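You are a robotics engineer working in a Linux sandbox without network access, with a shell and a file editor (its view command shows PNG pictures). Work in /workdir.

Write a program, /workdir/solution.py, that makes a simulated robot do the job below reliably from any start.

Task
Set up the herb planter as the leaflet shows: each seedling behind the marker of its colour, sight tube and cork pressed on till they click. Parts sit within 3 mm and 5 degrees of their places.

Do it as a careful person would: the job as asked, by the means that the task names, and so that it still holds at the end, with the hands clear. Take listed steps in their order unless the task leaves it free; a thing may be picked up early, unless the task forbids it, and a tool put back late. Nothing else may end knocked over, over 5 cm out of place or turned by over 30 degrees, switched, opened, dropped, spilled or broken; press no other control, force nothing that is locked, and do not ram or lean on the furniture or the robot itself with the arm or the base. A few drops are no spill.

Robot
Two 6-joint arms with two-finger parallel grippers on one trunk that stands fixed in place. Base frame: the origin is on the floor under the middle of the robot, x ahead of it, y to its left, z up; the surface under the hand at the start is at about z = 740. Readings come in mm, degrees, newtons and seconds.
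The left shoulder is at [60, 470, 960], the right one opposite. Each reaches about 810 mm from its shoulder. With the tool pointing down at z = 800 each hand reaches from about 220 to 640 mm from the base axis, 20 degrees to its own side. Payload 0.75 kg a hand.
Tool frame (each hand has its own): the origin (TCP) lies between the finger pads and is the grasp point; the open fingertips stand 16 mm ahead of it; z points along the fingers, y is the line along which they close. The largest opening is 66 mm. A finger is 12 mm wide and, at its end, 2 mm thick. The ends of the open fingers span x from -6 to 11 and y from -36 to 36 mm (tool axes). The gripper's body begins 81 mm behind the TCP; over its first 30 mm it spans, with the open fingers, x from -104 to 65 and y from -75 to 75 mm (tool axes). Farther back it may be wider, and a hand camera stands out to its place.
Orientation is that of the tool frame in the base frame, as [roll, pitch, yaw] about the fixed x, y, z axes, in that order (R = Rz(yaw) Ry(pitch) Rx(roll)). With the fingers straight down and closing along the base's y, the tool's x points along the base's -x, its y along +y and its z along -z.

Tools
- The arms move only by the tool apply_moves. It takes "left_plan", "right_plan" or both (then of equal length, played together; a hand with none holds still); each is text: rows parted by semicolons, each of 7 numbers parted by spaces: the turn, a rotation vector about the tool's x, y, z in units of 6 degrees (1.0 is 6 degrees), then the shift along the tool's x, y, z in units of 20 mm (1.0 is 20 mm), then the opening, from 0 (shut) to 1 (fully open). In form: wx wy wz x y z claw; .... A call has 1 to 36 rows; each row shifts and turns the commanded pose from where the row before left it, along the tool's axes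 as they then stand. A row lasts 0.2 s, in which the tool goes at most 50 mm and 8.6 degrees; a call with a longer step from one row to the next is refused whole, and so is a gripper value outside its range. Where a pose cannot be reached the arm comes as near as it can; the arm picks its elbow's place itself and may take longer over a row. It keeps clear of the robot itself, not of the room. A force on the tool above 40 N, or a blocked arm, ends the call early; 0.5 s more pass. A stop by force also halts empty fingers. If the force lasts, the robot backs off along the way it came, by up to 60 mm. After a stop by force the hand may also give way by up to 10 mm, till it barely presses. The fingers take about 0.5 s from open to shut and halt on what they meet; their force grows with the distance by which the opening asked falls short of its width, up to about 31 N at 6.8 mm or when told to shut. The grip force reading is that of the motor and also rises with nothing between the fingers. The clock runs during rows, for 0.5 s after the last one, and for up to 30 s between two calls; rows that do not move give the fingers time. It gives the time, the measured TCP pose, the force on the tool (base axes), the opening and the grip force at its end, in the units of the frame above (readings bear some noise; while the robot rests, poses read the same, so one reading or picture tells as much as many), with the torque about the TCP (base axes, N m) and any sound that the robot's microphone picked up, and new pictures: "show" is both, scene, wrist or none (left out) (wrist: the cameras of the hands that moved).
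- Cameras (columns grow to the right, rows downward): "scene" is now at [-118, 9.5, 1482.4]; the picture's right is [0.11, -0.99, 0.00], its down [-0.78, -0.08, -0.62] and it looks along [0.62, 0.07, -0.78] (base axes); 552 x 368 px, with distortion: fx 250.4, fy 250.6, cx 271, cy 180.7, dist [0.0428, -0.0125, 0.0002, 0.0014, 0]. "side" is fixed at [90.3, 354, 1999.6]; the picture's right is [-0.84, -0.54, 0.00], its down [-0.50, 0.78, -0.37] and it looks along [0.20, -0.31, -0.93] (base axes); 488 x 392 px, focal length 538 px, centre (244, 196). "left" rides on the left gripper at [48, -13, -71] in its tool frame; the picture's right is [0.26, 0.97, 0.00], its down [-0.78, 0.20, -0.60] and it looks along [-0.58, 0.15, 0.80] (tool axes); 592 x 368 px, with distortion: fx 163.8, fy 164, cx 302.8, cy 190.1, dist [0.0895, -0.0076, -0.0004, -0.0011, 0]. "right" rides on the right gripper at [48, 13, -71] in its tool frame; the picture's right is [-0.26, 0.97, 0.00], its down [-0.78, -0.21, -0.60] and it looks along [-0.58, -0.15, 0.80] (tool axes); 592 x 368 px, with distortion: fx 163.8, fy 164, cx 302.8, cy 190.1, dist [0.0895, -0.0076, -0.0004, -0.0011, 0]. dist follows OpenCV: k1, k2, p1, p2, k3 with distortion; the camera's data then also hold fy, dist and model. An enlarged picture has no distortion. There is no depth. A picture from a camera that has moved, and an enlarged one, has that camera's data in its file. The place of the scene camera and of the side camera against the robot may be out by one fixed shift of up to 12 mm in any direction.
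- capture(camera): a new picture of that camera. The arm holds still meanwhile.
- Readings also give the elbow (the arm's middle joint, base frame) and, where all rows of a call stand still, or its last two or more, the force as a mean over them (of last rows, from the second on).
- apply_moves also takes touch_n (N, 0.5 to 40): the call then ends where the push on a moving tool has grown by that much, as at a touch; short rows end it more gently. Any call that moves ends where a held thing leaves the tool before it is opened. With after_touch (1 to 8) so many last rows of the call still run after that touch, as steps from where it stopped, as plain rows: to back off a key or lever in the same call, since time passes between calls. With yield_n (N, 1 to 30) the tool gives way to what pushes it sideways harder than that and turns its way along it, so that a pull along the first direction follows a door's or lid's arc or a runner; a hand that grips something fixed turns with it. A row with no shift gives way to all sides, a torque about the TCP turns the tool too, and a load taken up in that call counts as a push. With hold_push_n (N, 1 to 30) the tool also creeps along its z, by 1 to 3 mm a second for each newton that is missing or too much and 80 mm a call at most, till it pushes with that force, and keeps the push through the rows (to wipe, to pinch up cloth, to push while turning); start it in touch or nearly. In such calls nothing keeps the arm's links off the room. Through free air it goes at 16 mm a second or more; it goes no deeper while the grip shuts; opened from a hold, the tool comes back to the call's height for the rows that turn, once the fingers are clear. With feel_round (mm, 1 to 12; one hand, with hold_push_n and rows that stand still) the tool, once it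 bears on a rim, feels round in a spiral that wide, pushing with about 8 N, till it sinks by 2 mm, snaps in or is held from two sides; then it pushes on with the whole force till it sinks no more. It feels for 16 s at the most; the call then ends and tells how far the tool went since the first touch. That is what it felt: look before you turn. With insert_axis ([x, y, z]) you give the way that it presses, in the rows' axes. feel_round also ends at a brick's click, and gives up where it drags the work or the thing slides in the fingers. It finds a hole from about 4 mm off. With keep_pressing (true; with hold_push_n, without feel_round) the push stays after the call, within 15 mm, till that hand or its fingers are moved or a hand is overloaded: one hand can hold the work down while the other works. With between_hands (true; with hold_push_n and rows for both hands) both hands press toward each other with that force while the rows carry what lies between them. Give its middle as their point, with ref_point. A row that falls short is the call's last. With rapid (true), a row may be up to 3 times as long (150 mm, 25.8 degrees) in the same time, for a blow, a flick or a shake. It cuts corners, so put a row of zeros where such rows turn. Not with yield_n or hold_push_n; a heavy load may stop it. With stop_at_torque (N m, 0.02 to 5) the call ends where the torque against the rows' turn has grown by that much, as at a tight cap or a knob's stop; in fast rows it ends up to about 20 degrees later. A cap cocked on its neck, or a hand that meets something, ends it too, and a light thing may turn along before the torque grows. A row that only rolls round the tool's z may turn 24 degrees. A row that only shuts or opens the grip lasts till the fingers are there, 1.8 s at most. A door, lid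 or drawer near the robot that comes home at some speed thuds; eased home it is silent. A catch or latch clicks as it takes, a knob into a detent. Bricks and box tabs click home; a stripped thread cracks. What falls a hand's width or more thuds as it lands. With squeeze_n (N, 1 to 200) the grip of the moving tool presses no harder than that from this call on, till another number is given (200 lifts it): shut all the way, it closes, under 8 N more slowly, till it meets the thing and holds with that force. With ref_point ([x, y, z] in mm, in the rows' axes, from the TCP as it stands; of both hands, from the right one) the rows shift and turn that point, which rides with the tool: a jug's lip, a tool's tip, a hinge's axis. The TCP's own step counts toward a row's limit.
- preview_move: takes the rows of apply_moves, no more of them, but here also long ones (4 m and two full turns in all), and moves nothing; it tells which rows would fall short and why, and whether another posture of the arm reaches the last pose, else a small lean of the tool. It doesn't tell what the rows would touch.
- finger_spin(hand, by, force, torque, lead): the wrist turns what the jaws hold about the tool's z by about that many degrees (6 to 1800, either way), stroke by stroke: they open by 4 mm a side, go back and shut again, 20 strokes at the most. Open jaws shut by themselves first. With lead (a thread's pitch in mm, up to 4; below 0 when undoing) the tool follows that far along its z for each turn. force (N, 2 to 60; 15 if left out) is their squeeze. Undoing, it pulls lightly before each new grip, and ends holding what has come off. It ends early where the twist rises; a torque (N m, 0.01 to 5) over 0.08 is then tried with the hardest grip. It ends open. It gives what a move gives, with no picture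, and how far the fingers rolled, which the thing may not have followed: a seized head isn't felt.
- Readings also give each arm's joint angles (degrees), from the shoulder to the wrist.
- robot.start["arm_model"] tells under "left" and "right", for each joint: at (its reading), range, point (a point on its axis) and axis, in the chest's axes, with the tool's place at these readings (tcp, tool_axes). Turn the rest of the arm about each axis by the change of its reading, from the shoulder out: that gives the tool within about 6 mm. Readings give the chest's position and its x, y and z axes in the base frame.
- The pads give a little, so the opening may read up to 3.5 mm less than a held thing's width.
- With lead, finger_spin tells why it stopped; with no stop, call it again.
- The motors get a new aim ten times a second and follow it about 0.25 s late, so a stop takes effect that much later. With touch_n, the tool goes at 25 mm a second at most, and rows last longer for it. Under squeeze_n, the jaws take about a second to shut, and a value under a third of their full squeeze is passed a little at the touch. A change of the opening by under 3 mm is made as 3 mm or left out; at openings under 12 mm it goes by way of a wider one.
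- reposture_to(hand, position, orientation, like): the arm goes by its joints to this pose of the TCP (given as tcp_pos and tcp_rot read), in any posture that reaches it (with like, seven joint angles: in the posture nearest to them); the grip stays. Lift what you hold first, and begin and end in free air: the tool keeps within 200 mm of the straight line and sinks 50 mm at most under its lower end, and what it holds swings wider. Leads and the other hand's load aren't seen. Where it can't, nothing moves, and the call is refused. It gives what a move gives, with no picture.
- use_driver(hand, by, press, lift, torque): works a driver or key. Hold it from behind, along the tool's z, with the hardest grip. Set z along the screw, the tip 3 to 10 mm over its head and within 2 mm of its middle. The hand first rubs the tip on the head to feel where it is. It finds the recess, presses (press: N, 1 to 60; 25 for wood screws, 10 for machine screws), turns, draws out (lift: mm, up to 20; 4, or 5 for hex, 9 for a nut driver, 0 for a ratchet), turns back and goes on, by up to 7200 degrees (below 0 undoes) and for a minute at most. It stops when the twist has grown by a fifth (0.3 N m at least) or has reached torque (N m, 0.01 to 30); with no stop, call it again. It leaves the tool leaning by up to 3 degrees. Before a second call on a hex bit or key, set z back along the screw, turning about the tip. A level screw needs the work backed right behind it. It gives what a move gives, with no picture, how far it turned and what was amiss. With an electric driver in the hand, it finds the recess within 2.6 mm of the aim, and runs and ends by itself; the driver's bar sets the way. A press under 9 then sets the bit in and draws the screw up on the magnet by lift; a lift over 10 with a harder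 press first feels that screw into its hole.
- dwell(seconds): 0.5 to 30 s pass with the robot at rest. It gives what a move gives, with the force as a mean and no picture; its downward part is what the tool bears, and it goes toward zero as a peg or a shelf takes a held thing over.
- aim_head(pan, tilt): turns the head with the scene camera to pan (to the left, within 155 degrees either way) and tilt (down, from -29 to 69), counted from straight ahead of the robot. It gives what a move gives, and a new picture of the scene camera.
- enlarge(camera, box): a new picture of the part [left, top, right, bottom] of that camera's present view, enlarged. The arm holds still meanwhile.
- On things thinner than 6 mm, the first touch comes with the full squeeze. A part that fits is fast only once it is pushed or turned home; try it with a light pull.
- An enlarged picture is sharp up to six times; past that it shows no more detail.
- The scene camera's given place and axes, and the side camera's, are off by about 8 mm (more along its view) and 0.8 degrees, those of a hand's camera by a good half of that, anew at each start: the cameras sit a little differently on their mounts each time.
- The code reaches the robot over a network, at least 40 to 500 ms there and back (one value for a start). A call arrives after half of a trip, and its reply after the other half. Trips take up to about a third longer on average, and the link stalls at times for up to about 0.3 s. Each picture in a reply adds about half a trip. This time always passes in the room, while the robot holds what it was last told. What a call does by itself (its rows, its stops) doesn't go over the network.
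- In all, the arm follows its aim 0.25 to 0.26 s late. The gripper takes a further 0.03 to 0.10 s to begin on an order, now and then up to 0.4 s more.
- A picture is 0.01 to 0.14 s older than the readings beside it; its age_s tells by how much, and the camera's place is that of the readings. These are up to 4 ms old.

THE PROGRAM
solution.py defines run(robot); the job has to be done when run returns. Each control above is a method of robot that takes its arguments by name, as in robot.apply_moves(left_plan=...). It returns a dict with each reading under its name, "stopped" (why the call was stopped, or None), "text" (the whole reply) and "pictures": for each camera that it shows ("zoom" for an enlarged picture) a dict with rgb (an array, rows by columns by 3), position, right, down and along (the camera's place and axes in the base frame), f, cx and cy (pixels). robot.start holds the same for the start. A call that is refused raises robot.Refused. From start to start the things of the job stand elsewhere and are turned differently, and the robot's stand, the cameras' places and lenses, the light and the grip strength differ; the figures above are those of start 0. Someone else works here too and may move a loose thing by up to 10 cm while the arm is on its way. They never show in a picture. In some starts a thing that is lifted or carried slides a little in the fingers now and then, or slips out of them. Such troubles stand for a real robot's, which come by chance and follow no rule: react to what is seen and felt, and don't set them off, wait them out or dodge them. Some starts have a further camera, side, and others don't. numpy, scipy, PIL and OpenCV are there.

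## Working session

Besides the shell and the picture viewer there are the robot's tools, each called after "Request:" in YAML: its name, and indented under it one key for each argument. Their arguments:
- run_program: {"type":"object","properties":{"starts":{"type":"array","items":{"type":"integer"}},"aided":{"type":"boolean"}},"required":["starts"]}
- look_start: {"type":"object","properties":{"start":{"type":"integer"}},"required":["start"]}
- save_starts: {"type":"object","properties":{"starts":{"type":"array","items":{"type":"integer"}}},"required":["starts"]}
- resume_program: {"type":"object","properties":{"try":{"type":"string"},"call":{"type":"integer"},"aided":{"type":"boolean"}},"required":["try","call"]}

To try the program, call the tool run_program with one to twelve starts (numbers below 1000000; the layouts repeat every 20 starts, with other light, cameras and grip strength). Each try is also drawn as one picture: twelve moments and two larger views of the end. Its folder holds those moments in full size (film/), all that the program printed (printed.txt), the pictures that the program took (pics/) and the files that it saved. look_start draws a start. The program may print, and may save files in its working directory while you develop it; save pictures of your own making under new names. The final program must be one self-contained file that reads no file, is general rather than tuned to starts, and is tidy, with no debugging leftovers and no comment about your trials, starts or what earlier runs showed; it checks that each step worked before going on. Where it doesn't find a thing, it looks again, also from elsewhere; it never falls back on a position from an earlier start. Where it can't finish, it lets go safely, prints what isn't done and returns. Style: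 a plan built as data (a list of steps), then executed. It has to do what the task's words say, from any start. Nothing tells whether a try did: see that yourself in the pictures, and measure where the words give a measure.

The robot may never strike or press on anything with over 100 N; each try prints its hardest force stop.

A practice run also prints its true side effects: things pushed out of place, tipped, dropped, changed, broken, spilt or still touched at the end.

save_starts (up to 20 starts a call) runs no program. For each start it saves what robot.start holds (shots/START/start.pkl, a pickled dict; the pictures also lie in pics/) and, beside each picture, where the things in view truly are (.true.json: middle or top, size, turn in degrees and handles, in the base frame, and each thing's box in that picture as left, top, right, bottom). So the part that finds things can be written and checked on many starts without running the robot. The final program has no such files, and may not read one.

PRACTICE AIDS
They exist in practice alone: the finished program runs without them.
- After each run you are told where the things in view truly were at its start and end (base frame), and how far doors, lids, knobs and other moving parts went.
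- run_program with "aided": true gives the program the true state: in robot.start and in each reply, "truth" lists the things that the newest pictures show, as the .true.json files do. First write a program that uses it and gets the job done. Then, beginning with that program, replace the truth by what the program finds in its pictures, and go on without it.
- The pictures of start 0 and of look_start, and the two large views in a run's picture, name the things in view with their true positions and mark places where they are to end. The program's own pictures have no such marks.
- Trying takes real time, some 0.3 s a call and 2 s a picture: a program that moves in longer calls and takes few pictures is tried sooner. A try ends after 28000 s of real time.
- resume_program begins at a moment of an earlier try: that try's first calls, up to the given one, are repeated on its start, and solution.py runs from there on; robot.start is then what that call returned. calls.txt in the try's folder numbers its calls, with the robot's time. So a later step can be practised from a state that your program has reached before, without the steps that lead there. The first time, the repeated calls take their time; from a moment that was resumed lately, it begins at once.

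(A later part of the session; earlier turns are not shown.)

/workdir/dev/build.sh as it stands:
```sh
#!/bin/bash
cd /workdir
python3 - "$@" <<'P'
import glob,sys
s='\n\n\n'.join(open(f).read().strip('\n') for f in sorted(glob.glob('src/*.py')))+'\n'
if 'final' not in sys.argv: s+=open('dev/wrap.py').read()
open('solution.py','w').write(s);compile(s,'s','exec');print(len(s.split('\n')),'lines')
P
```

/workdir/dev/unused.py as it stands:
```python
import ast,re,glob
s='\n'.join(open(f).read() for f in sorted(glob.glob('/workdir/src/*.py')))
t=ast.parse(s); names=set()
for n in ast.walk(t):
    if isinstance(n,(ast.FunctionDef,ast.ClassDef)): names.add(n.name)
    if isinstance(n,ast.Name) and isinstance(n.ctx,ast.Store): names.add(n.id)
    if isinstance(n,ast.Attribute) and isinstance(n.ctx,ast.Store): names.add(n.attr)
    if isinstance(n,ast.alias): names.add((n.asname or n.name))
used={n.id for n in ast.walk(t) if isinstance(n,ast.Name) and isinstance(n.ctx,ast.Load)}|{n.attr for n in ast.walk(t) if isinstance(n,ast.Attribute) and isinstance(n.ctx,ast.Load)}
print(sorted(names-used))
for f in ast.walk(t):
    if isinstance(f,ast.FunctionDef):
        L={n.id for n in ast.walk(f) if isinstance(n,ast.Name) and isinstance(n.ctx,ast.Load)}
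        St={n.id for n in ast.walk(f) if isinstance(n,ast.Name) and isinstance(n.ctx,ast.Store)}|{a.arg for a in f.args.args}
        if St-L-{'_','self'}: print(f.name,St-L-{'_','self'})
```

```bash
cd /workdir && cat src/55_reach.py
```

```text
# ---------------------------------------------------------------------------------- reach

PAD = np.array([2.0, 0.0, 12.0])
TIP = np.array([7.0, 0.0, 16.0])
LIFT = 28.0
HOVER = 10.0
SPARE = 13.0


def tool_axes(heading, tilt):
    """The tool's axes when its fingers point down, tilted out toward heading."""
    return turn([0, 0, heading]) @ turn([0, -tilt, 0]) @ np.diag([-1.0, 1, -1])


def wires(pairs, spacing):
    return np.vstack([np.linspace(a, b, int(norm(np.subtract(b, a)) / spacing) + 2)
                      for a, b in pairs])


def cage(low, high):
    corners = box_corners(low, high)
    return [(a, b) for a in corners for b in corners if (a < b).sum() == 1 and (a > b).sum() == 0]


FINGER = wires([((-6, 0, 16), (-26, 6.6, -50)), ((11, 0, 16), (12, 6.6, -50)),
                ((-6, 2.9, 16), (-26, 24, -50)), ((11, 2.9, 16), (21, 30, -50)),
                ((2, 2.9, 16), (0, 28, -50)), ((33, 6, -48), (33, 31, -48)),
                ((33, 6, -60), (33, 31, -60))], 3)
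HOUSING = wires(cage((-30, -75, -111), (30, 75, -81)) + cage((-104, -35, -140), (-30, 35, -81))
                + cage((42, -25, -95), (65, 25, -65)) + cage((-35, -35, -200), (35, 35, -111)), 9)


def clearances(bench, points, others):
    """The least distance of the points from each of the other parts."""
    gaps = []
    for other in others:
        shape, local = other.kind.shape, carry(inverse(other.pose), points)
        near = ((local > shape.low - 30) & (local < shape.high + 30)).all(axis=1)
        gaps.append(shape.clearance(local[near]).min() if near.any() else 30.0)
    return np.array(gaps + [(points[:, 2] - bench.board.pose[2, 3] + BOARD[2]).min()])


def housing_clearances(bench, tool, others):
    """As clearances, for the gripper's body, which also keeps off the leaflet and other kits."""
    points = carry(tool, HOUSING)
    local = carry(inverse(bench.board.pose), points)
    beside = np.maximum(local[:, 2] - 35, BOARD[1] + 20 - np.abs(local[:, 1]))
    behind = BOARD[0] + 35 + 0.15 * local[:, 2] - local[:, 0]
    return np.r_[clearances(bench, points, others), beside.min(), behind.min()]


def fingers_at(tool, gap):
    return carry(tool, np.vstack(finger_points(FINGER, gap)))


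@dataclass(eq=False)
class Grip:
    """One hand on a part: the tool's pose in the part's frame and the part's width there.

    A grip that is already made has some leeway, in mm, against the limits of a planned one.
    """
    hand: Hand
    tool: np.ndarray
    width: float
    cost: float = 0.0
    spare: float = SPARE
    leeway: float = 0.0

    @property
    def opening(self):
        return min(self.width + self.spare, Hand.WIDEST)


def rise_over(part, tool):
    """How far the tool rises from its grip till its fingertips are over the part."""
    top = carry(part.pose, box_corners(part.kind.shape.low, part.kind.shape.high))[:, 2].max()
    return top - carry(tool, FINGER)[:, 2].min() + 8


def grips_on(kind, hands):
    """Each way to hold a kind of part that stands upright."""
    for hand, (y, width), heading, tilt in product(hands, kind.holds, kind.headings,
                                                   range(10, kind.tilt + 1, 5)):
        axes = tool_axes(heading, tilt)
        place = (0, y, kind.low - (FINGER @ axes[2]).min()) - axes @ PAD * (1, 1, 0)
        yield Grip(hand, pose(place, axes), width,
                   ((tilt - 20) / 45) ** 2 + abs(heading) / 12 + abs(y) / 200)


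def fallen_grips_on(kind, hands):
    """Each way to hold a kind of part that has fallen over. The fingertips may graze the ground."""
    for hand, (y, width), pitch, heading, tilt in product(hands, kind.holds, kind.falls, (0, 180),
                                                          range(-35, 46, 10)):
        rest, axes = kind.shape.pitched(pitch), tool_axes(heading, tilt)
        place = carry(rest, (0, y, kind.low + 8)) - axes @ PAD
        place[2] = max(place[2], -(FINGER @ axes[2]).min())
        yield Grip(hand, inverse(rest) @ pose(place, axes), width, (tilt / 60) ** 2)


def pinches_on(part, hands):
    """Random ways to take a part from above, squarely, by whatever piece comes between the jaws."""
    random, shape = np.random.default_rng(), part.kind.shape
    points = carry(part.pose, shape.cloud(2))
    for hand in hands * 2000:
        spin = random.uniform(0, 360) if part.kind.round else random.choice((0, 180))
        across = part.pose[:3, :3] @ turn(spin * UP)[:, random.integers(3)] * random.choice((1, -1))
        along, tilt = unit(np.cross(UP, across)), random.uniform(-45, 45)
        axes = np.c_[along, across, np.cross(along, across)] @ turn([0, tilt, 0])
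        place = random.choice(points) - axes @ PAD
        place[2] = max(place[2] - random.uniform(0, 9),
                       points[:, 2].min() - (FINGER @ axes[2]).min() + 15 * abs(across[2]))
        local = (points - place) @ axes
        local = local[(np.abs(local[:, 0] - PAD[0]) < 7) & (local[:, 2] < TIP[2] - 2)]
        if len(local) < 4 or abs(across[2]) > 0.65:
            continue
        ends = local[[local[:, 1].argmin(), local[:, 1].argmax()]]
        tool = inverse(part.pose) @ pose(place + across * ends[:, 1].mean(), axes)
        skew, width, _ = np.abs(ends[1] - ends[0])
        bite = TIP[2] - ends[:, 2].max()
        grip = Grip(hand, tool, width, skew / 12 + 3 / bite + (tilt / 45) ** 2
                    + norm(carry(tool, PAD) - shape.middle) / 40, 9)
        if min(width, bite) > 3 and shape.clearance(fingers_at(tool, grip.opening)).min() > 2:
            yield grip


def touches_on(kind, hands):
    """Each way to set the shut fingertips on the top of a kind of part."""
    for hand, tilt in product(hands, range(5, 46, 5)):
        axes = tool_axes(0, tilt)
        yield Grip(hand, pose(kind.shape.high[2] * UP - axes @ TIP, axes), 0, (tilt / 30) ** 2, 0)


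def posture_cost(grip, tool, rise):
    """Grows with a stretched arm, a straight or twisted wrist and a flat tool."""
    hand = grip.hand
    stretch = max(norm(hand.gauge.arm(raised(tool, height))) for height in (0, rise))
    if stretch > hand.LONGEST + grip.leeway:
        return np.inf
    angles, limits = hand.gauge.posture(tool), hand.chain.limits
    spare = np.minimum(angles - limits[:, 0], limits[:, 1] - angles) / (5, 1, 1, 8, 8, 8)
    return np.exp((stretch - hand.LONGEST) / 10) + np.exp((18 - angles[4]) / 6) \
        + (angles[3] / 100) ** 2 + (angles[5] / 150) ** 2 + np.exp(4 - 2 * spare.min()) \
        + (max(128 - lean_of(tool), 0) / 10) ** 2


def crowding_cost(bench, part, grip, tool, graze):
    """Grows as the open fingers, raised by graze, or the gripper's body come near other things."""
    others = bench.known(part)
    fingers = clearances(bench, fingers_at(raised(tool, graze), grip.opening), others)
    housing = housing_clearances(bench, tool, others)
    if min(fingers.min() - 0.8, housing.min() - 5) < -grip.leeway:
        return np.inf
    return np.exp(-fingers / 2.5).sum() + 2 * np.exp(-housing / 6).sum()


def stances(bench, part, frame, grips, rise):
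    """For each grip on the part at frame: its least cost, and the part's spin that gives that."""
    spins = yaws(0, 175, 10) if part.kind.round and abs(frame[2, 2]) > 0.7 else [np.eye(4)]
    table = dict.fromkeys(grips, (np.inf, None))
    for grip in table:
        for cost, spin in sorted(((posture_cost(grip, frame @ spin @ grip.tool, rise), spin)
                                  for spin in spins), key=FIRST):
            if cost >= min(table[grip][0], 30):
                break
            cost += crowding_cost(bench, part, grip, frame @ spin @ grip.tool,
                                  3 if fallen(frame) else 1.4)
            table[grip] = min(table[grip], (cost, spin), key=FIRST)
    return table


def stops(bench, part, attitudes, berths=(), margin=12):
    """Steps to free places where the part could wait, each with the part's attitude there."""
    shape = part.kind.shape
    places = [(replace(step, name='stop'), np.eye(4)) for step in berths]
    places += [(Step('stop', part.name, 'board', tuple(spot), 5), attitude) for spot, attitude
               in product(sorted(lattice(np.eye(4), BOARD[:2] - 35, 45), key=norm), attitudes)]
    for step, attitude in places:
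        frame = bench.seat(step) @ attitude
        others = bench.known(part, bench.board, bench.placed(step.base))
        edges = np.vstack([carry(other.pose, other.kind.shape.cloud())
                           for other in [bench.board, *others]])
        gaps = clearances(bench, carry(frame, shape.cloud()), others)[:-1]
        if min([*gaps, shape.clearance(carry(inverse(frame), edges)).min()]) > margin:
            yield step, attitude


def next_carry(bench, hands, part, step):
    """The best carry toward the step's place, if any: straight there, or to a stop for a new grip.

    Returns the grip, the part's spin in it, the step that it ends with and the attitude there.
    """
    kind, holders = part.kind, [hand for hand in hands if hand.part is part]
    lying = fallen(part.last if holders else part.pose)
    grips = [*grips_on(kind, hands), *fallen_grips_on(kind, hands * int(lying))]
    rise = max(kind.shape.high[2] - kind.low + 7, LIFT)
    starts = {Grip(hand, inverse(hand.hold), hand.held_gap, leeway=3): (0, np.eye(4))
              for hand in holders} or stances(bench, part, part.pose, grips, rise)
    starts = {grip: start for grip, start in starts.items() if start[0] < np.inf}
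    attitudes = [np.eye(4)] * kind.stands + [kind.shape.pitched(pitch, yaw) for pitch, yaw in
                                             product(kind.falls[:int(lying)], range(0, 360, 30))]
    places = stops(bench, part, attitudes, [] if kind.stands else bench.berths(part))
    best, rest = (np.inf, None), {}
    for tried, (place, attitude) in enumerate(chain([(step, np.eye(4))], places)):
        if best[0] < 3.15 + 0.15 * tried or tried > 120 or not starts:
            break
        table = stances(bench, part, bench.seat(place) @ attitude, [*grips, *starts],
                        max(rise, place.clear + HOVER))
        onward = 2 + min(table[grip][0] + rest[grip] for grip in grips) if rest else 0
        costs = {grip: grip.cost + cost + onward for grip, (cost, _) in table.items()}
        rest = {grip: min(costs[grip], rest.get(grip, np.inf)) for grip in grips}
        for grip, (cost, spin) in starts.items():
            if cost + costs[grip] < best[0]:
                best = (cost + costs[grip], (grip, spin, place, attitude @ table[grip][1]))
    return best[1]


def righted(kind, axes):
    """These axes of a part, turned toward the nearest way in which it rests: fully, then less."""
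    rests = [kind.shape.pitched(pitch) @ spin for pitch, spin
             in product((0,) * kind.stands + kind.falls, yaws(0, 180, 10 if kind.round else 180))]
    top = max((axes @ rest[2, :3] for rest in rests), key=lambda top: top[2])
    way = unit(np.cross(top, UP)) * np.degrees(np.arccos(min(top[2], 1)))
    return [turn(share * way) @ axes for share in (1, 0.7, 0.4, 0)]


def way_out(bench, hands, part):
    """A pinch on a part that lies too awkwardly for a proper grip, and its pose in the open."""
    def cost(grip, frame):
        posture = grip.cost + posture_cost(grip, frame @ grip.tool, LIFT)
        return posture if posture > 9 else \
            posture + crowding_cost(bench, part, grip, frame @ grip.tool, 1)

    ranked = sorted(((cost(grip, part.pose), grip) for grip in pinches_on(part, hands)), key=FIRST)
    turned = righted(part.kind, (inverse(bench.board.pose) @ part.pose)[:3, :3])
    for margin, axes in product((26, 8), turned):
        attitudes = [raised(part.kind.shape.resting(turn(yaw * UP) @ axes), 3)
                     for yaw in (0, 45, -45, 90, -90)]
        frames = [bench.seat(step) @ attitude
                  for step, attitude in stops(bench, part, attitudes, margin=margin)]
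        for (start, grip), frame in product(ranked[:12], frames):
            if start + cost(grip, frame) < 9:
                return grip, frame
    raise Trouble(f'no hand can get at the {part.name}')


def lift_for(bench, hand):
    """How far the hand has to rise for the part in it to come free."""
    points = carry(hand.pose @ hand.hold, hand.part.kind.shape.cloud())
    return next((height for height in np.arange(LIFT, 90, 8)
                 if clearances(bench, points + height * UP, bench.known()).min() > 3), LIFT)


def within_reach(hand, frame):
    """The frame, drawn toward the shoulder till the arm reaches it."""
    while norm(hand.gauge.arm(frame)) > hand.LONGEST:
        frame = pose(frame[:3, 3] - 3 * unit(hand.gauge.arm(frame) * (1, 1, 0)), frame[:3, :3])
    return frame


def way_to(bench, hand, goal):
    """Three stretches of joint angles (up, across, down) that keep clear of all that is mapped."""
    others, ways = bench.known(), []

    def over(frame, height):
        return within_reach(hand, raised(frame, max(height - frame[2, 3], 0)))

    def gap(angles):
        tool = hand.gauge.pose(angles)
        points = fingers_at(tool, hand.gap if hand.part else max(hand.gap, hand.opening))
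        if hand.part:
            points = np.vstack([points, carry(tool @ hand.hold, hand.part.kind.shape.cloud())])
        return min(clearances(bench, points, others).min(),
                   housing_clearances(bench, tool, others).min())

    lowest = min(hand.pose[2, 3], goal[2, 3])
    ends = max(6 - gap(hand.angles), 0)
    bows = (0, 0.3 * norm((goal - hand.pose)[:2, 3])) if hand.part else (0,)
    for height, bow in product(np.arange(lowest + 10, lowest + 200, 20), bows):
        up = hand.line(hand.angles, over(hand.pose, height), 20)
        across = hand.swing(up[-1], over(goal, height), 30 if hand.part else 35, bow)
        down = hand.line(across[-1], goal, 15)
        between = [(a + b) / 2 for a, b in zip([up[-1], *across], across)]
        least = min(min(map(gap, across + between)) - 8, min(map(gap, up + down)) + ends)
        ways.append((least, [up, across, down]))
        if least > 5:
            break
    return max(ways, key=FIRST)[1]
```

```bash
cd /workdir && cat src/60_job.py
```

```text
# ---------------------------------------------------------------------------------- the job

IN_HAND = np.array([1.5, 0.5, 1.5, 1.0, 3.0, 2.0])
LOOSE = np.array([3, 3, 0, 0, 0, 2.0])
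TUMBLED = np.array([0, 0, 1.5, 3, 3, 3])
SEARCHES = ((1, (4, 2)), (1, (8, 4, 2)), (3, (24, 10, 4, 2)))
DITHER = np.array([(0, 0), (0, 0), (1, 0), (-1, 0), (0, 1), (0, -1), (2, 0), (-2, 0), (1, 1),
                   (-1, -1), (1, -1), (-1, 1), (2, 1), (-2, -1), (2, -1), (-2, 1)]) * (0.9, 0.7)
CROSSWISE = ((-40, 50), (-20, -50))
PASSES, TRIES, MOVES = 3, 9, 40


class Job:
    """Carries out the plan, step by step, and checks each step with the cameras."""

    def __init__(self, robot):
        self.robot, self.bench = robot, Bench(robot)
        self.hands = [Hand(robot, side) for side in ('left', 'right')]
        self.doubted = set()

    def park(self, hand):
        if hand.parked:
            return
        if self.bench.board.pose is None:
            hand.move(hand.home, 35)
        else:
            hand.follow(sum(way_to(self.bench, hand, hand.home), []))
        hand.parked = True

    def travel(self, hand, goal):
        """Takes the hand over the kit to goal, with the other one out of the way."""
        for other in self.hands:
            if other is not hand:
                self.park(other)
        hand.follow(sum(way_to(self.bench, hand, goal), []))

    def survey(self):
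        for hand in self.hands:
            self.park(hand)
        self.bench.survey([hand.part for hand in self.hands])

    def calibrate(self, hand):
        """Finds the hand's camera on its mount, and by that camera the hand on the map."""
        trough, side = self.bench.trough, np.sign(hand.chain.shoulder[1])
        shots = [(View(self.robot.start['pictures'][hand.side]),
                  self.robot.start[f'{hand.side}_finger_gap'])]
        for place, heading, opening in (((-170, 220, 170), 10, 20), ((-150, 130, 160), -10, 40),
                                        ((-70, 60, 150), -25, 60)):
            hand.opening = opening
            goal = pose(carry(trough.pose, np.multiply(place, (1, side, 1))),
                        tool_axes(heading * side, 25))
            self.travel(hand, within_reach(hand, goal))
            shots.append((hand.picture(), hand.gap))
        view = shots[-1][0]
        view.mount, sharpness = find_mount(hand.given_mount, shots)
        places = np.vstack([lattice(raised(trough.pose, rise), (70, 70), 5)
                            for rise in (-24, -12, 0, 12, 24)])
        attitudes = yaws(yaw_of(trough.pose), 12, 3)
        found = scan(view, hand.pose, trough.kind.shape, attitudes, places, 5)
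        bodies = [part.body() for part in self.bench.known()] + [finger_masks(hand.gap)]
        fit = max((Fit(trough.pose @ inverse(seen) @ hand.pose, (8, 8, 8, 3, 3, 3), bodies).run(
            [view], (30, 10, 5, 3)) for seen in distinct(found, 3)), key=lambda fit: fit.support)
        if fit.support < FOUND or sharpness < 0.3:
            raise Trouble(f'the {hand.side} camera does not find the kit')
        hand.mount, hand.calibrated = view.mount, True
        hand.gauge.learn(hand.angles, fit.bearer, fit.doubt)

    def look(self, hand, focus=None, spots=(), slack=None):
        """Finds by its camera where the hand, the part in it and the focus part are.

        The picture is enlarged round each of the spots. With slack, the focus part has to show.
        """
        bench, view, best = self.bench, hand.picture(), (-np.inf,)
        spread = 1.5 * hand.gauge.spread(hand.angles) + (1, 1, 1, 0.3, 0.3, 0.3)
        for width, reaches in SEARCHES:
            bodies = bench.bodies({} if slack is None else {focus: np.multiply(slack, width)})
            needed = {} if slack is None else {focus: bodies[focus]}
            if hand.part:
                bodies[hand.part] = needed[hand.part] = Body(
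                    hand.part.kind.shape, hand.hold, IN_HAND * width, True,
                    pivot=carry(inverse(hand.hold), PAD))
            fit = Fit(hand.pose, spread * width, [*bodies.values(), finger_masks(hand.gap)])
            fit.run([view], reaches)
            supports = [fit.support] + [body.support for body in needed.values() if body.seen > 12]
            strain = (fit.way_back() / fit.slacks * width)[
                [0] + [1 + fit.loose.index(body) for body in needed.values()]]
            score = sum(supports) - 0.02 * np.log1p((strain ** 2).sum(axis=1)).sum()
            best = max(best, (score, fit, bodies, needed, min(supports)), key=FIRST)
            if best[-1] > (SURE if reaches[0] < 7 else FOUND):
                break
        _, fit, bodies, needed, _ = best
        fit.run([view] + [enlarged(self.robot, hand.side, view, fit.bearer,
                                   spot + box_corners([-24] * 3, [24] * 3)) for spot in spots],
                (2, 2))
        for part, body in needed.items():
            if not body.shows():
                raise Trouble(f'the {hand.side} camera does not show the {part.name} where it was')
        if fit.support < SHOWN:
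            raise Trouble(f'the {hand.side} camera does not show the kit where it was')
        hand.gauge.learn(hand.angles, fit.bearer, fit.doubt)
        change = hand.pose @ inverse(fit.bearer)
        for part in bench.known(bench.board) if focus else ():
            if bench.stack(part)[0] is bench.stack(focus)[0] and bodies[part].shows():
                frame = bodies[part].pose
                bench.shift(part, pose((*carry(change, frame[:3, 3])[:2], frame[2, 3]),
                                       frame[:3, :3]))
        if hand.part:
            hand.hold = bodies[hand.part].pose
        return bodies

    def arrive(self, hand, goal, *sight):
        """Takes the hand to goal and looks, also whether a loose part is gone from its place."""
        self.travel(hand, goal)
        for part, body in self.look(hand, *sight).items():
            if body.seen > 60 and body.support < 0.15 and not part.step and not body.rides \
                    and norm(body.before(hand.pose @ hand.mount)[:3, 3]) > 120 \
                    and part not in self.doubted:
                self.doubted.add(part)
                raise Trouble(f'the {part.name} seems to have been moved')

    def peer(self, hand, spot, half, offsets):
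        """Enlarged views of the area round a spot, from the hand at each of the offsets over it.

        Returns what the map needs for a search: the views, their bearer, its masks and the area.
        """
        area, views, frames = pose((*spot[:2], self.bench.board.pose[2, 3])), [], []
        hand.opening = hand.WIDEST
        for offset in offsets:
            self.arrive(hand, within_reach(hand, area @ pose((*offset, 160), tool_axes(0, 10))))
            view = enlarged(self.robot, hand.side, hand.picture(), hand.pose,
                            spot + box_corners((-half, -half, 0), (half, half, 0)))
            frames.append(hand.pose)
            view.drift = inverse(frames[0]) @ hand.pose @ view.drift
            views.append(view)
        return views, frames[0], [finger_masks(hand.gap)], (area, (half, half))

    def scout(self, part):
        """Searches with the hands' cameras for a part that the head misses, from where it was."""
        bench, board, examined = self.bench, self.bench.board.pose, []
        last = (board if part.last is None else part.last)[:3, 3]
        tiles = sorted(lattice(board, (150, 240), (150, 160)), key=lambda tile: norm(tile - last))
        for tile in (np.r_[last[:2], board[2, 3]], *tiles):
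            hand = self.hands[int(tile[1] < 0)]
            (view,), *rest = self.peer(hand, tile, 100, [(-40, 0)])
            for spot in bench.clues(part, view, *rest):
                if all(norm(spot - other) > 20 for other in examined):
                    examined.append(spot)
                    part.pose = bench.examine(part, *self.peer(hand, spot, 45, CROSSWISE))
                    if part.pose is not None:
                        return
        raise Trouble(f'no {part.name} is in sight')

    def grasp(self, part, grip):
        """Lowers the open fingers round the part and shuts them."""
        hand, rise = grip.hand, rise_over(part, part.pose @ grip.tool)
        askew = tumbled(part.pose)
        slack = LOOSE + TUMBLED * askew

        def goal():
            return part.pose @ grip.tool

        hand.opening = grip.opening
        self.arrive(hand, raised(goal(), rise + HOVER), part, (), slack)
        hand.follow(hand.line(hand.angles, raised(goal(), rise), 6))
        hand.move(hand.hover(goal(), PAD, 7), 6)
        self.look(hand, part, [carry(goal(), PAD)], slack / 2)
        for _ in range(4):
            hand.line_up(goal(), PAD)
            hand.sink(PAD, carry(goal(), PAD)[2] + 2 * askew, 3 * askew)
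            if norm(carry(hand.pose, PAD) - carry(goal(), PAD)) < 2.5 + 1.5 * askew:
                break
        if askew:
            hand.relax()
        hand.set_fingers(0, squeeze_n=part.kind.squeeze)

    def fetch(self, part, grip):
        """Grips the part and lifts it clear, with a wiggle where it binds in a socket."""
        hand = grip.hand
        self.grasp(part, grip)
        if not max(grip.width - 6, 2) < hand.gap < grip.width + 4:
            hand.set_fingers(grip.opening)
            raise Trouble(f'the grip on the {part.name} has missed')
        hand.part, hand.hold, hand.held_gap = part, inverse(hand.pose) @ part.pose, hand.gap
        hand.heard = ''
        part.lose(part.pose)
        self.look(hand, spots=[carry(hand.pose, PAD)])
        rise = lift_for(self.bench, hand)
        hand.move(raised(part.last, 2) @ inverse(hand.hold), 5, free=False)
        for yaw in (0, 2, -2, 4, -4):
            goal = raised(part.last @ upright((0, 0, 0), yaw), rise)
            hand.move(goal @ inverse(hand.hold), 5, free=False)
            if (hand.pose @ hand.hold)[2, 3] > goal[2, 3] - 13:
                return
        self.let_go(hand)
        raise Trouble(f'the {part.name} is stuck')

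    def dislodge(self, part):
        """Pinches a part that lies awkwardly, lets it down in the open and looks how it lies."""
        grip, frame = way_out(self.bench, self.hands, part)
        hand = grip.hand
        self.grasp(part, grip)
        hand.part, hand.hold, hand.held_gap = part, inverse(grip.tool), min(hand.gap, 5)
        part.lose(part.pose)
        hand.move(raised(hand.pose, LIFT), 5, free=False)
        self.travel(hand, raised(frame @ grip.tool, LIFT))
        hand.move(frame @ grip.tool, 5, free=False)
        self.let_go(hand)
        part.lose(part.pose)
        self.survey()

    def put(self, hand, step, spin):
        """Brings the held part to its place, taps it into each opening, and lets go of it there."""
        part, bench, base = hand.part, self.bench, self.bench.placed(step.base)
        side = np.sign(step.end * inverse(hand.hold)[1, 3])
        end = pose((0, side * step.end, 0))

        def goal(height, aside=(0, 0), slant=0):
            return bench.seat(step) @ end @ pose((*aside, height), turn([-side * slant, 0, 0])) \
                @ inverse(end) @ spin @ inverse(hand.hold)

        def tip():
            return (hand.hold @ end)[:3, 3]

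        def heights():
            ends = carry(hand.pose @ hand.hold, [end[:3, 3], -end[:3, 3]])
            return ends[:, 2] - (bench.seat(step) @ spin)[2, 3]

        def sights():
            return carry(base.pose, step.sights or [step.at + step.clear * UP])

        def look():
            self.look(hand, base, sights())

        def enters(height, depth, slant, aside):
            aside = (spin @ inverse(hand.hold))[:2, :2] @ aside - (0, side * slant / 2)
            hand.move(hand.hover(goal(height, aside, slant), tip(), 6), 5)
            look()
            hand.line_up(goal(height, aside, slant), tip())
            if hand.sink(tip(), bench.seat(step)[2, 3] + height, depth):
                look()
            return heights()[0] < height - depth + 1.5

        def seats(shove):
            aside = (0, side * shove)
            if step.end:
                hand.move(goal(3, aside, step.gates[-1][2]), 4, free=False)
            hand.move(goal(-2, aside), 4, free=False)
            look()
            if heights().max() > 1.5 + 1.5 * step.clicks:
                hand.push(goal(heights().mean()), hand.hold[:3, 3], 5)
                look()
            return heights().max() < 3.5 + 1.5 * step.clicks

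        self.arrive(hand, goal(step.clear + HOVER), base, sights(),
                    None if base is bench.board else STANDING)
        if not (all(any(enters(*gate, aside) for aside in DITHER) for gate in step.gates)
                and any(seats(shove) for shove in (3, 6, 0))):
            raise Trouble(f'the {part.name} does not go into its place')
        self.let_go(hand)
        self.check(hand, part, step, spin)

    def let_go(self, hand):
        part = hand.part
        hand.relax()
        part.pose, hand.part = hand.pose @ hand.hold, None
        hand.set_fingers(hand.gap + SPARE)
        hand.move(raised(hand.pose, rise_over(part, hand.pose)), 5)

    def check(self, hand, part, step, spin):
        """Looks at a part that was let go, and notes the step as done if it sits in its place."""
        seat = self.bench.seat(step)

        def settled():
            off = inverse(seat) @ part.pose @ inverse(spin)
            return seat @ upright(off[:3, 3] * (1, 1, 0), yaw_of(off)) @ spin

        part.pose = seat @ spin if step.gates else settled()
        self.look(hand, part, [carry(part.pose, part.kind.low * UP)], (2, 2, 1.5, 0.7, 0.7, 1))
        off, part.pose = step_between(seat @ spin, part.pose), settled()
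        if off[2] > 2.5 + 3 * step.clicks or step.gates and norm(off[:2]) > 4:
            raise Trouble(f'the {part.name} does not sit in its place')
        part.step, part.clicked = step if step in PLAN else None, 'snap' in hand.heard

    def press(self, part):
        """Presses a part home with the shut fingertips, harder and harder till it clicks."""
        table = stances(self.bench, part, part.pose, touches_on(part.kind, self.hands), HOVER)
        grip = min(table, key=lambda grip: grip.cost + table[grip][0])
        hand, spin = grip.hand, table[grip][1]

        def goal():
            return part.pose @ spin @ grip.tool

        hand.opening, hand.heard = 0, ''
        self.arrive(hand, raised(goal(), 2 * HOVER), part, (), STANDING)
        hand.move(hand.hover(goal(), TIP, 8), 5)
        hand.line_up(goal(), TIP)
        hand.sink(TIP, carry(goal(), TIP)[2] + 1)
        for force in (8, 13, 18, 23, 28, 32):
            hand.push(goal(), TIP, force)
            part.clicked = 'snap' in hand.heard
            if part.clicked:
                break
        hand.relax()
        hand.move(raised(hand.pose, 2 * HOVER), 5)
        if not part.clicked:
            raise Trouble(f'the {part.name} has not clicked')

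    def done(self, step):
        part = self.bench.placed(step.name)
        return part is not None and (part.clicked or not step.clicks)

    def advance(self, step):
        """Makes the next move toward a step: a search, a grip, a carry or a press."""
        held = [hand.part for hand in self.hands if hand.part]
        for hand in self.hands:
            if not hand.calibrated:
                return self.calibrate(hand)
        for part in self.bench.parts:
            if part.pose is None and not held:
                return self.scout(part)
        if self.bench.placed(step.name):
            return self.press(self.bench.placed(step.name))
        seat = self.bench.seat(step)[:3, 3]
        free = [part for part in self.bench.known() if part.name == step.kind and not part.step]
        part = held[0] if held else max(free, key=lambda part: (
            norm(part.pose[:3, 3] - seat) < 30 or lean_of(part.pose) > 5, part.pose[1, 3]))
        route = next_carry(self.bench, self.hands, part, step)
        if not route and held:
            raise Trouble(f'no hand can bring the {part.name} to its place')
        if not route:
            return self.dislodge(part)
        grip, spin, place, last_spin = route
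        if held:
            return self.put(grip.hand, place, last_spin)
        part.pose = part.pose @ spin
        return self.fetch(part, grip)

    def recover(self):
        """Opens fingers that have lost their hold, draws the hands up and maps the bench anew."""
        for hand in self.hands:
            if hand.part and not hand.holds:
                hand.part.lose(hand.pose @ hand.hold)
                hand.part = None
            if not hand.part and hand.opening == 0:
                hand.set_fingers(hand.gap + SPARE)
            if hand.calibrated and not hand.parked:
                hand.move(within_reach(hand, raised(hand.pose, LIFT + HOVER)), 5)
        self.survey()

    def put_back(self):
        """Sets a part that is still held down where it was taken from."""
        for hand in self.hands:
            if hand.holds:
                goal = hand.part.last @ inverse(hand.hold)
                self.travel(hand, raised(goal, LIFT + HOVER))
                hand.move(raised(goal, 5), 5, free=False)
                hand.sink(hand.hold[:3, 3], hand.part.last[2, 3])
                self.let_go(hand)

    @staticmethod
    def succeeds(action, *args):
        """Runs an action. Tells whether it went through, and prints the trouble if not."""
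        try:
            action(*args)
        except Exception as trouble:
            print(f'{type(trouble).__name__}: {trouble}')
            return False
        return True

    def carry_out(self, step):
        """Works at a step till it is done, and sets out anew after each trouble."""
        troubles, mapped = 0, self.bench.board.pose is not None
        self.doubted.clear()
        for _ in range(MOVES):
            workable = self.bench.placed(step.base) and not self.done(step)
            if troubles == TRIES or mapped and not workable:
                break
            mapped = self.succeeds(self.advance, step) if mapped else self.succeeds(self.recover)
            troubles += not mapped
        return self.done(step)

    def finish(self):
        """Empties and parks the hands. Returns the steps that a last survey shows to be open."""
        for _ in range(3):
            emptied = self.succeeds(self.put_back)
            if self.succeeds(self.recover) and emptied:
                break
        return [step for step in PLAN if not self.done(step)]


def run(robot):
    job = Job(robot)
    for _ in range(PASSES):
        for step in PLAN:
            if not job.carry_out(step):
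                break
        undone = job.finish()
        if not undone:
            print('The planter is set up.')
            return
    print('Not done:', ', '.join(step.name for step in undone))
```

```bash
cd /workdir && echo '{}' > dev/opt.json && dev/build.sh final && awk 'length>100' solution.py | wc -l && python3 dev/unused.py; grep -n "open(\|truth\|pickle\|imwrite\|print(" solution.py; rm -rf dev/src_038; cp -r src dev/src_038; md5sum solution.py; df -h . | tail -1; du -sh runs
```

```text
2204 lines
0
['_', '__init__']
2168:            print(f'{type(trouble).__name__}: {trouble}')
2201:            print('The planter is set up.')
2203:    print('Not done:', ', '.join(step.name for step in undone))
c3c5b74443088bf1897b9628c4fecd8d  solution.py
/dev/vda        252G  8.6G   73G  11% /
7.2G	runs
```

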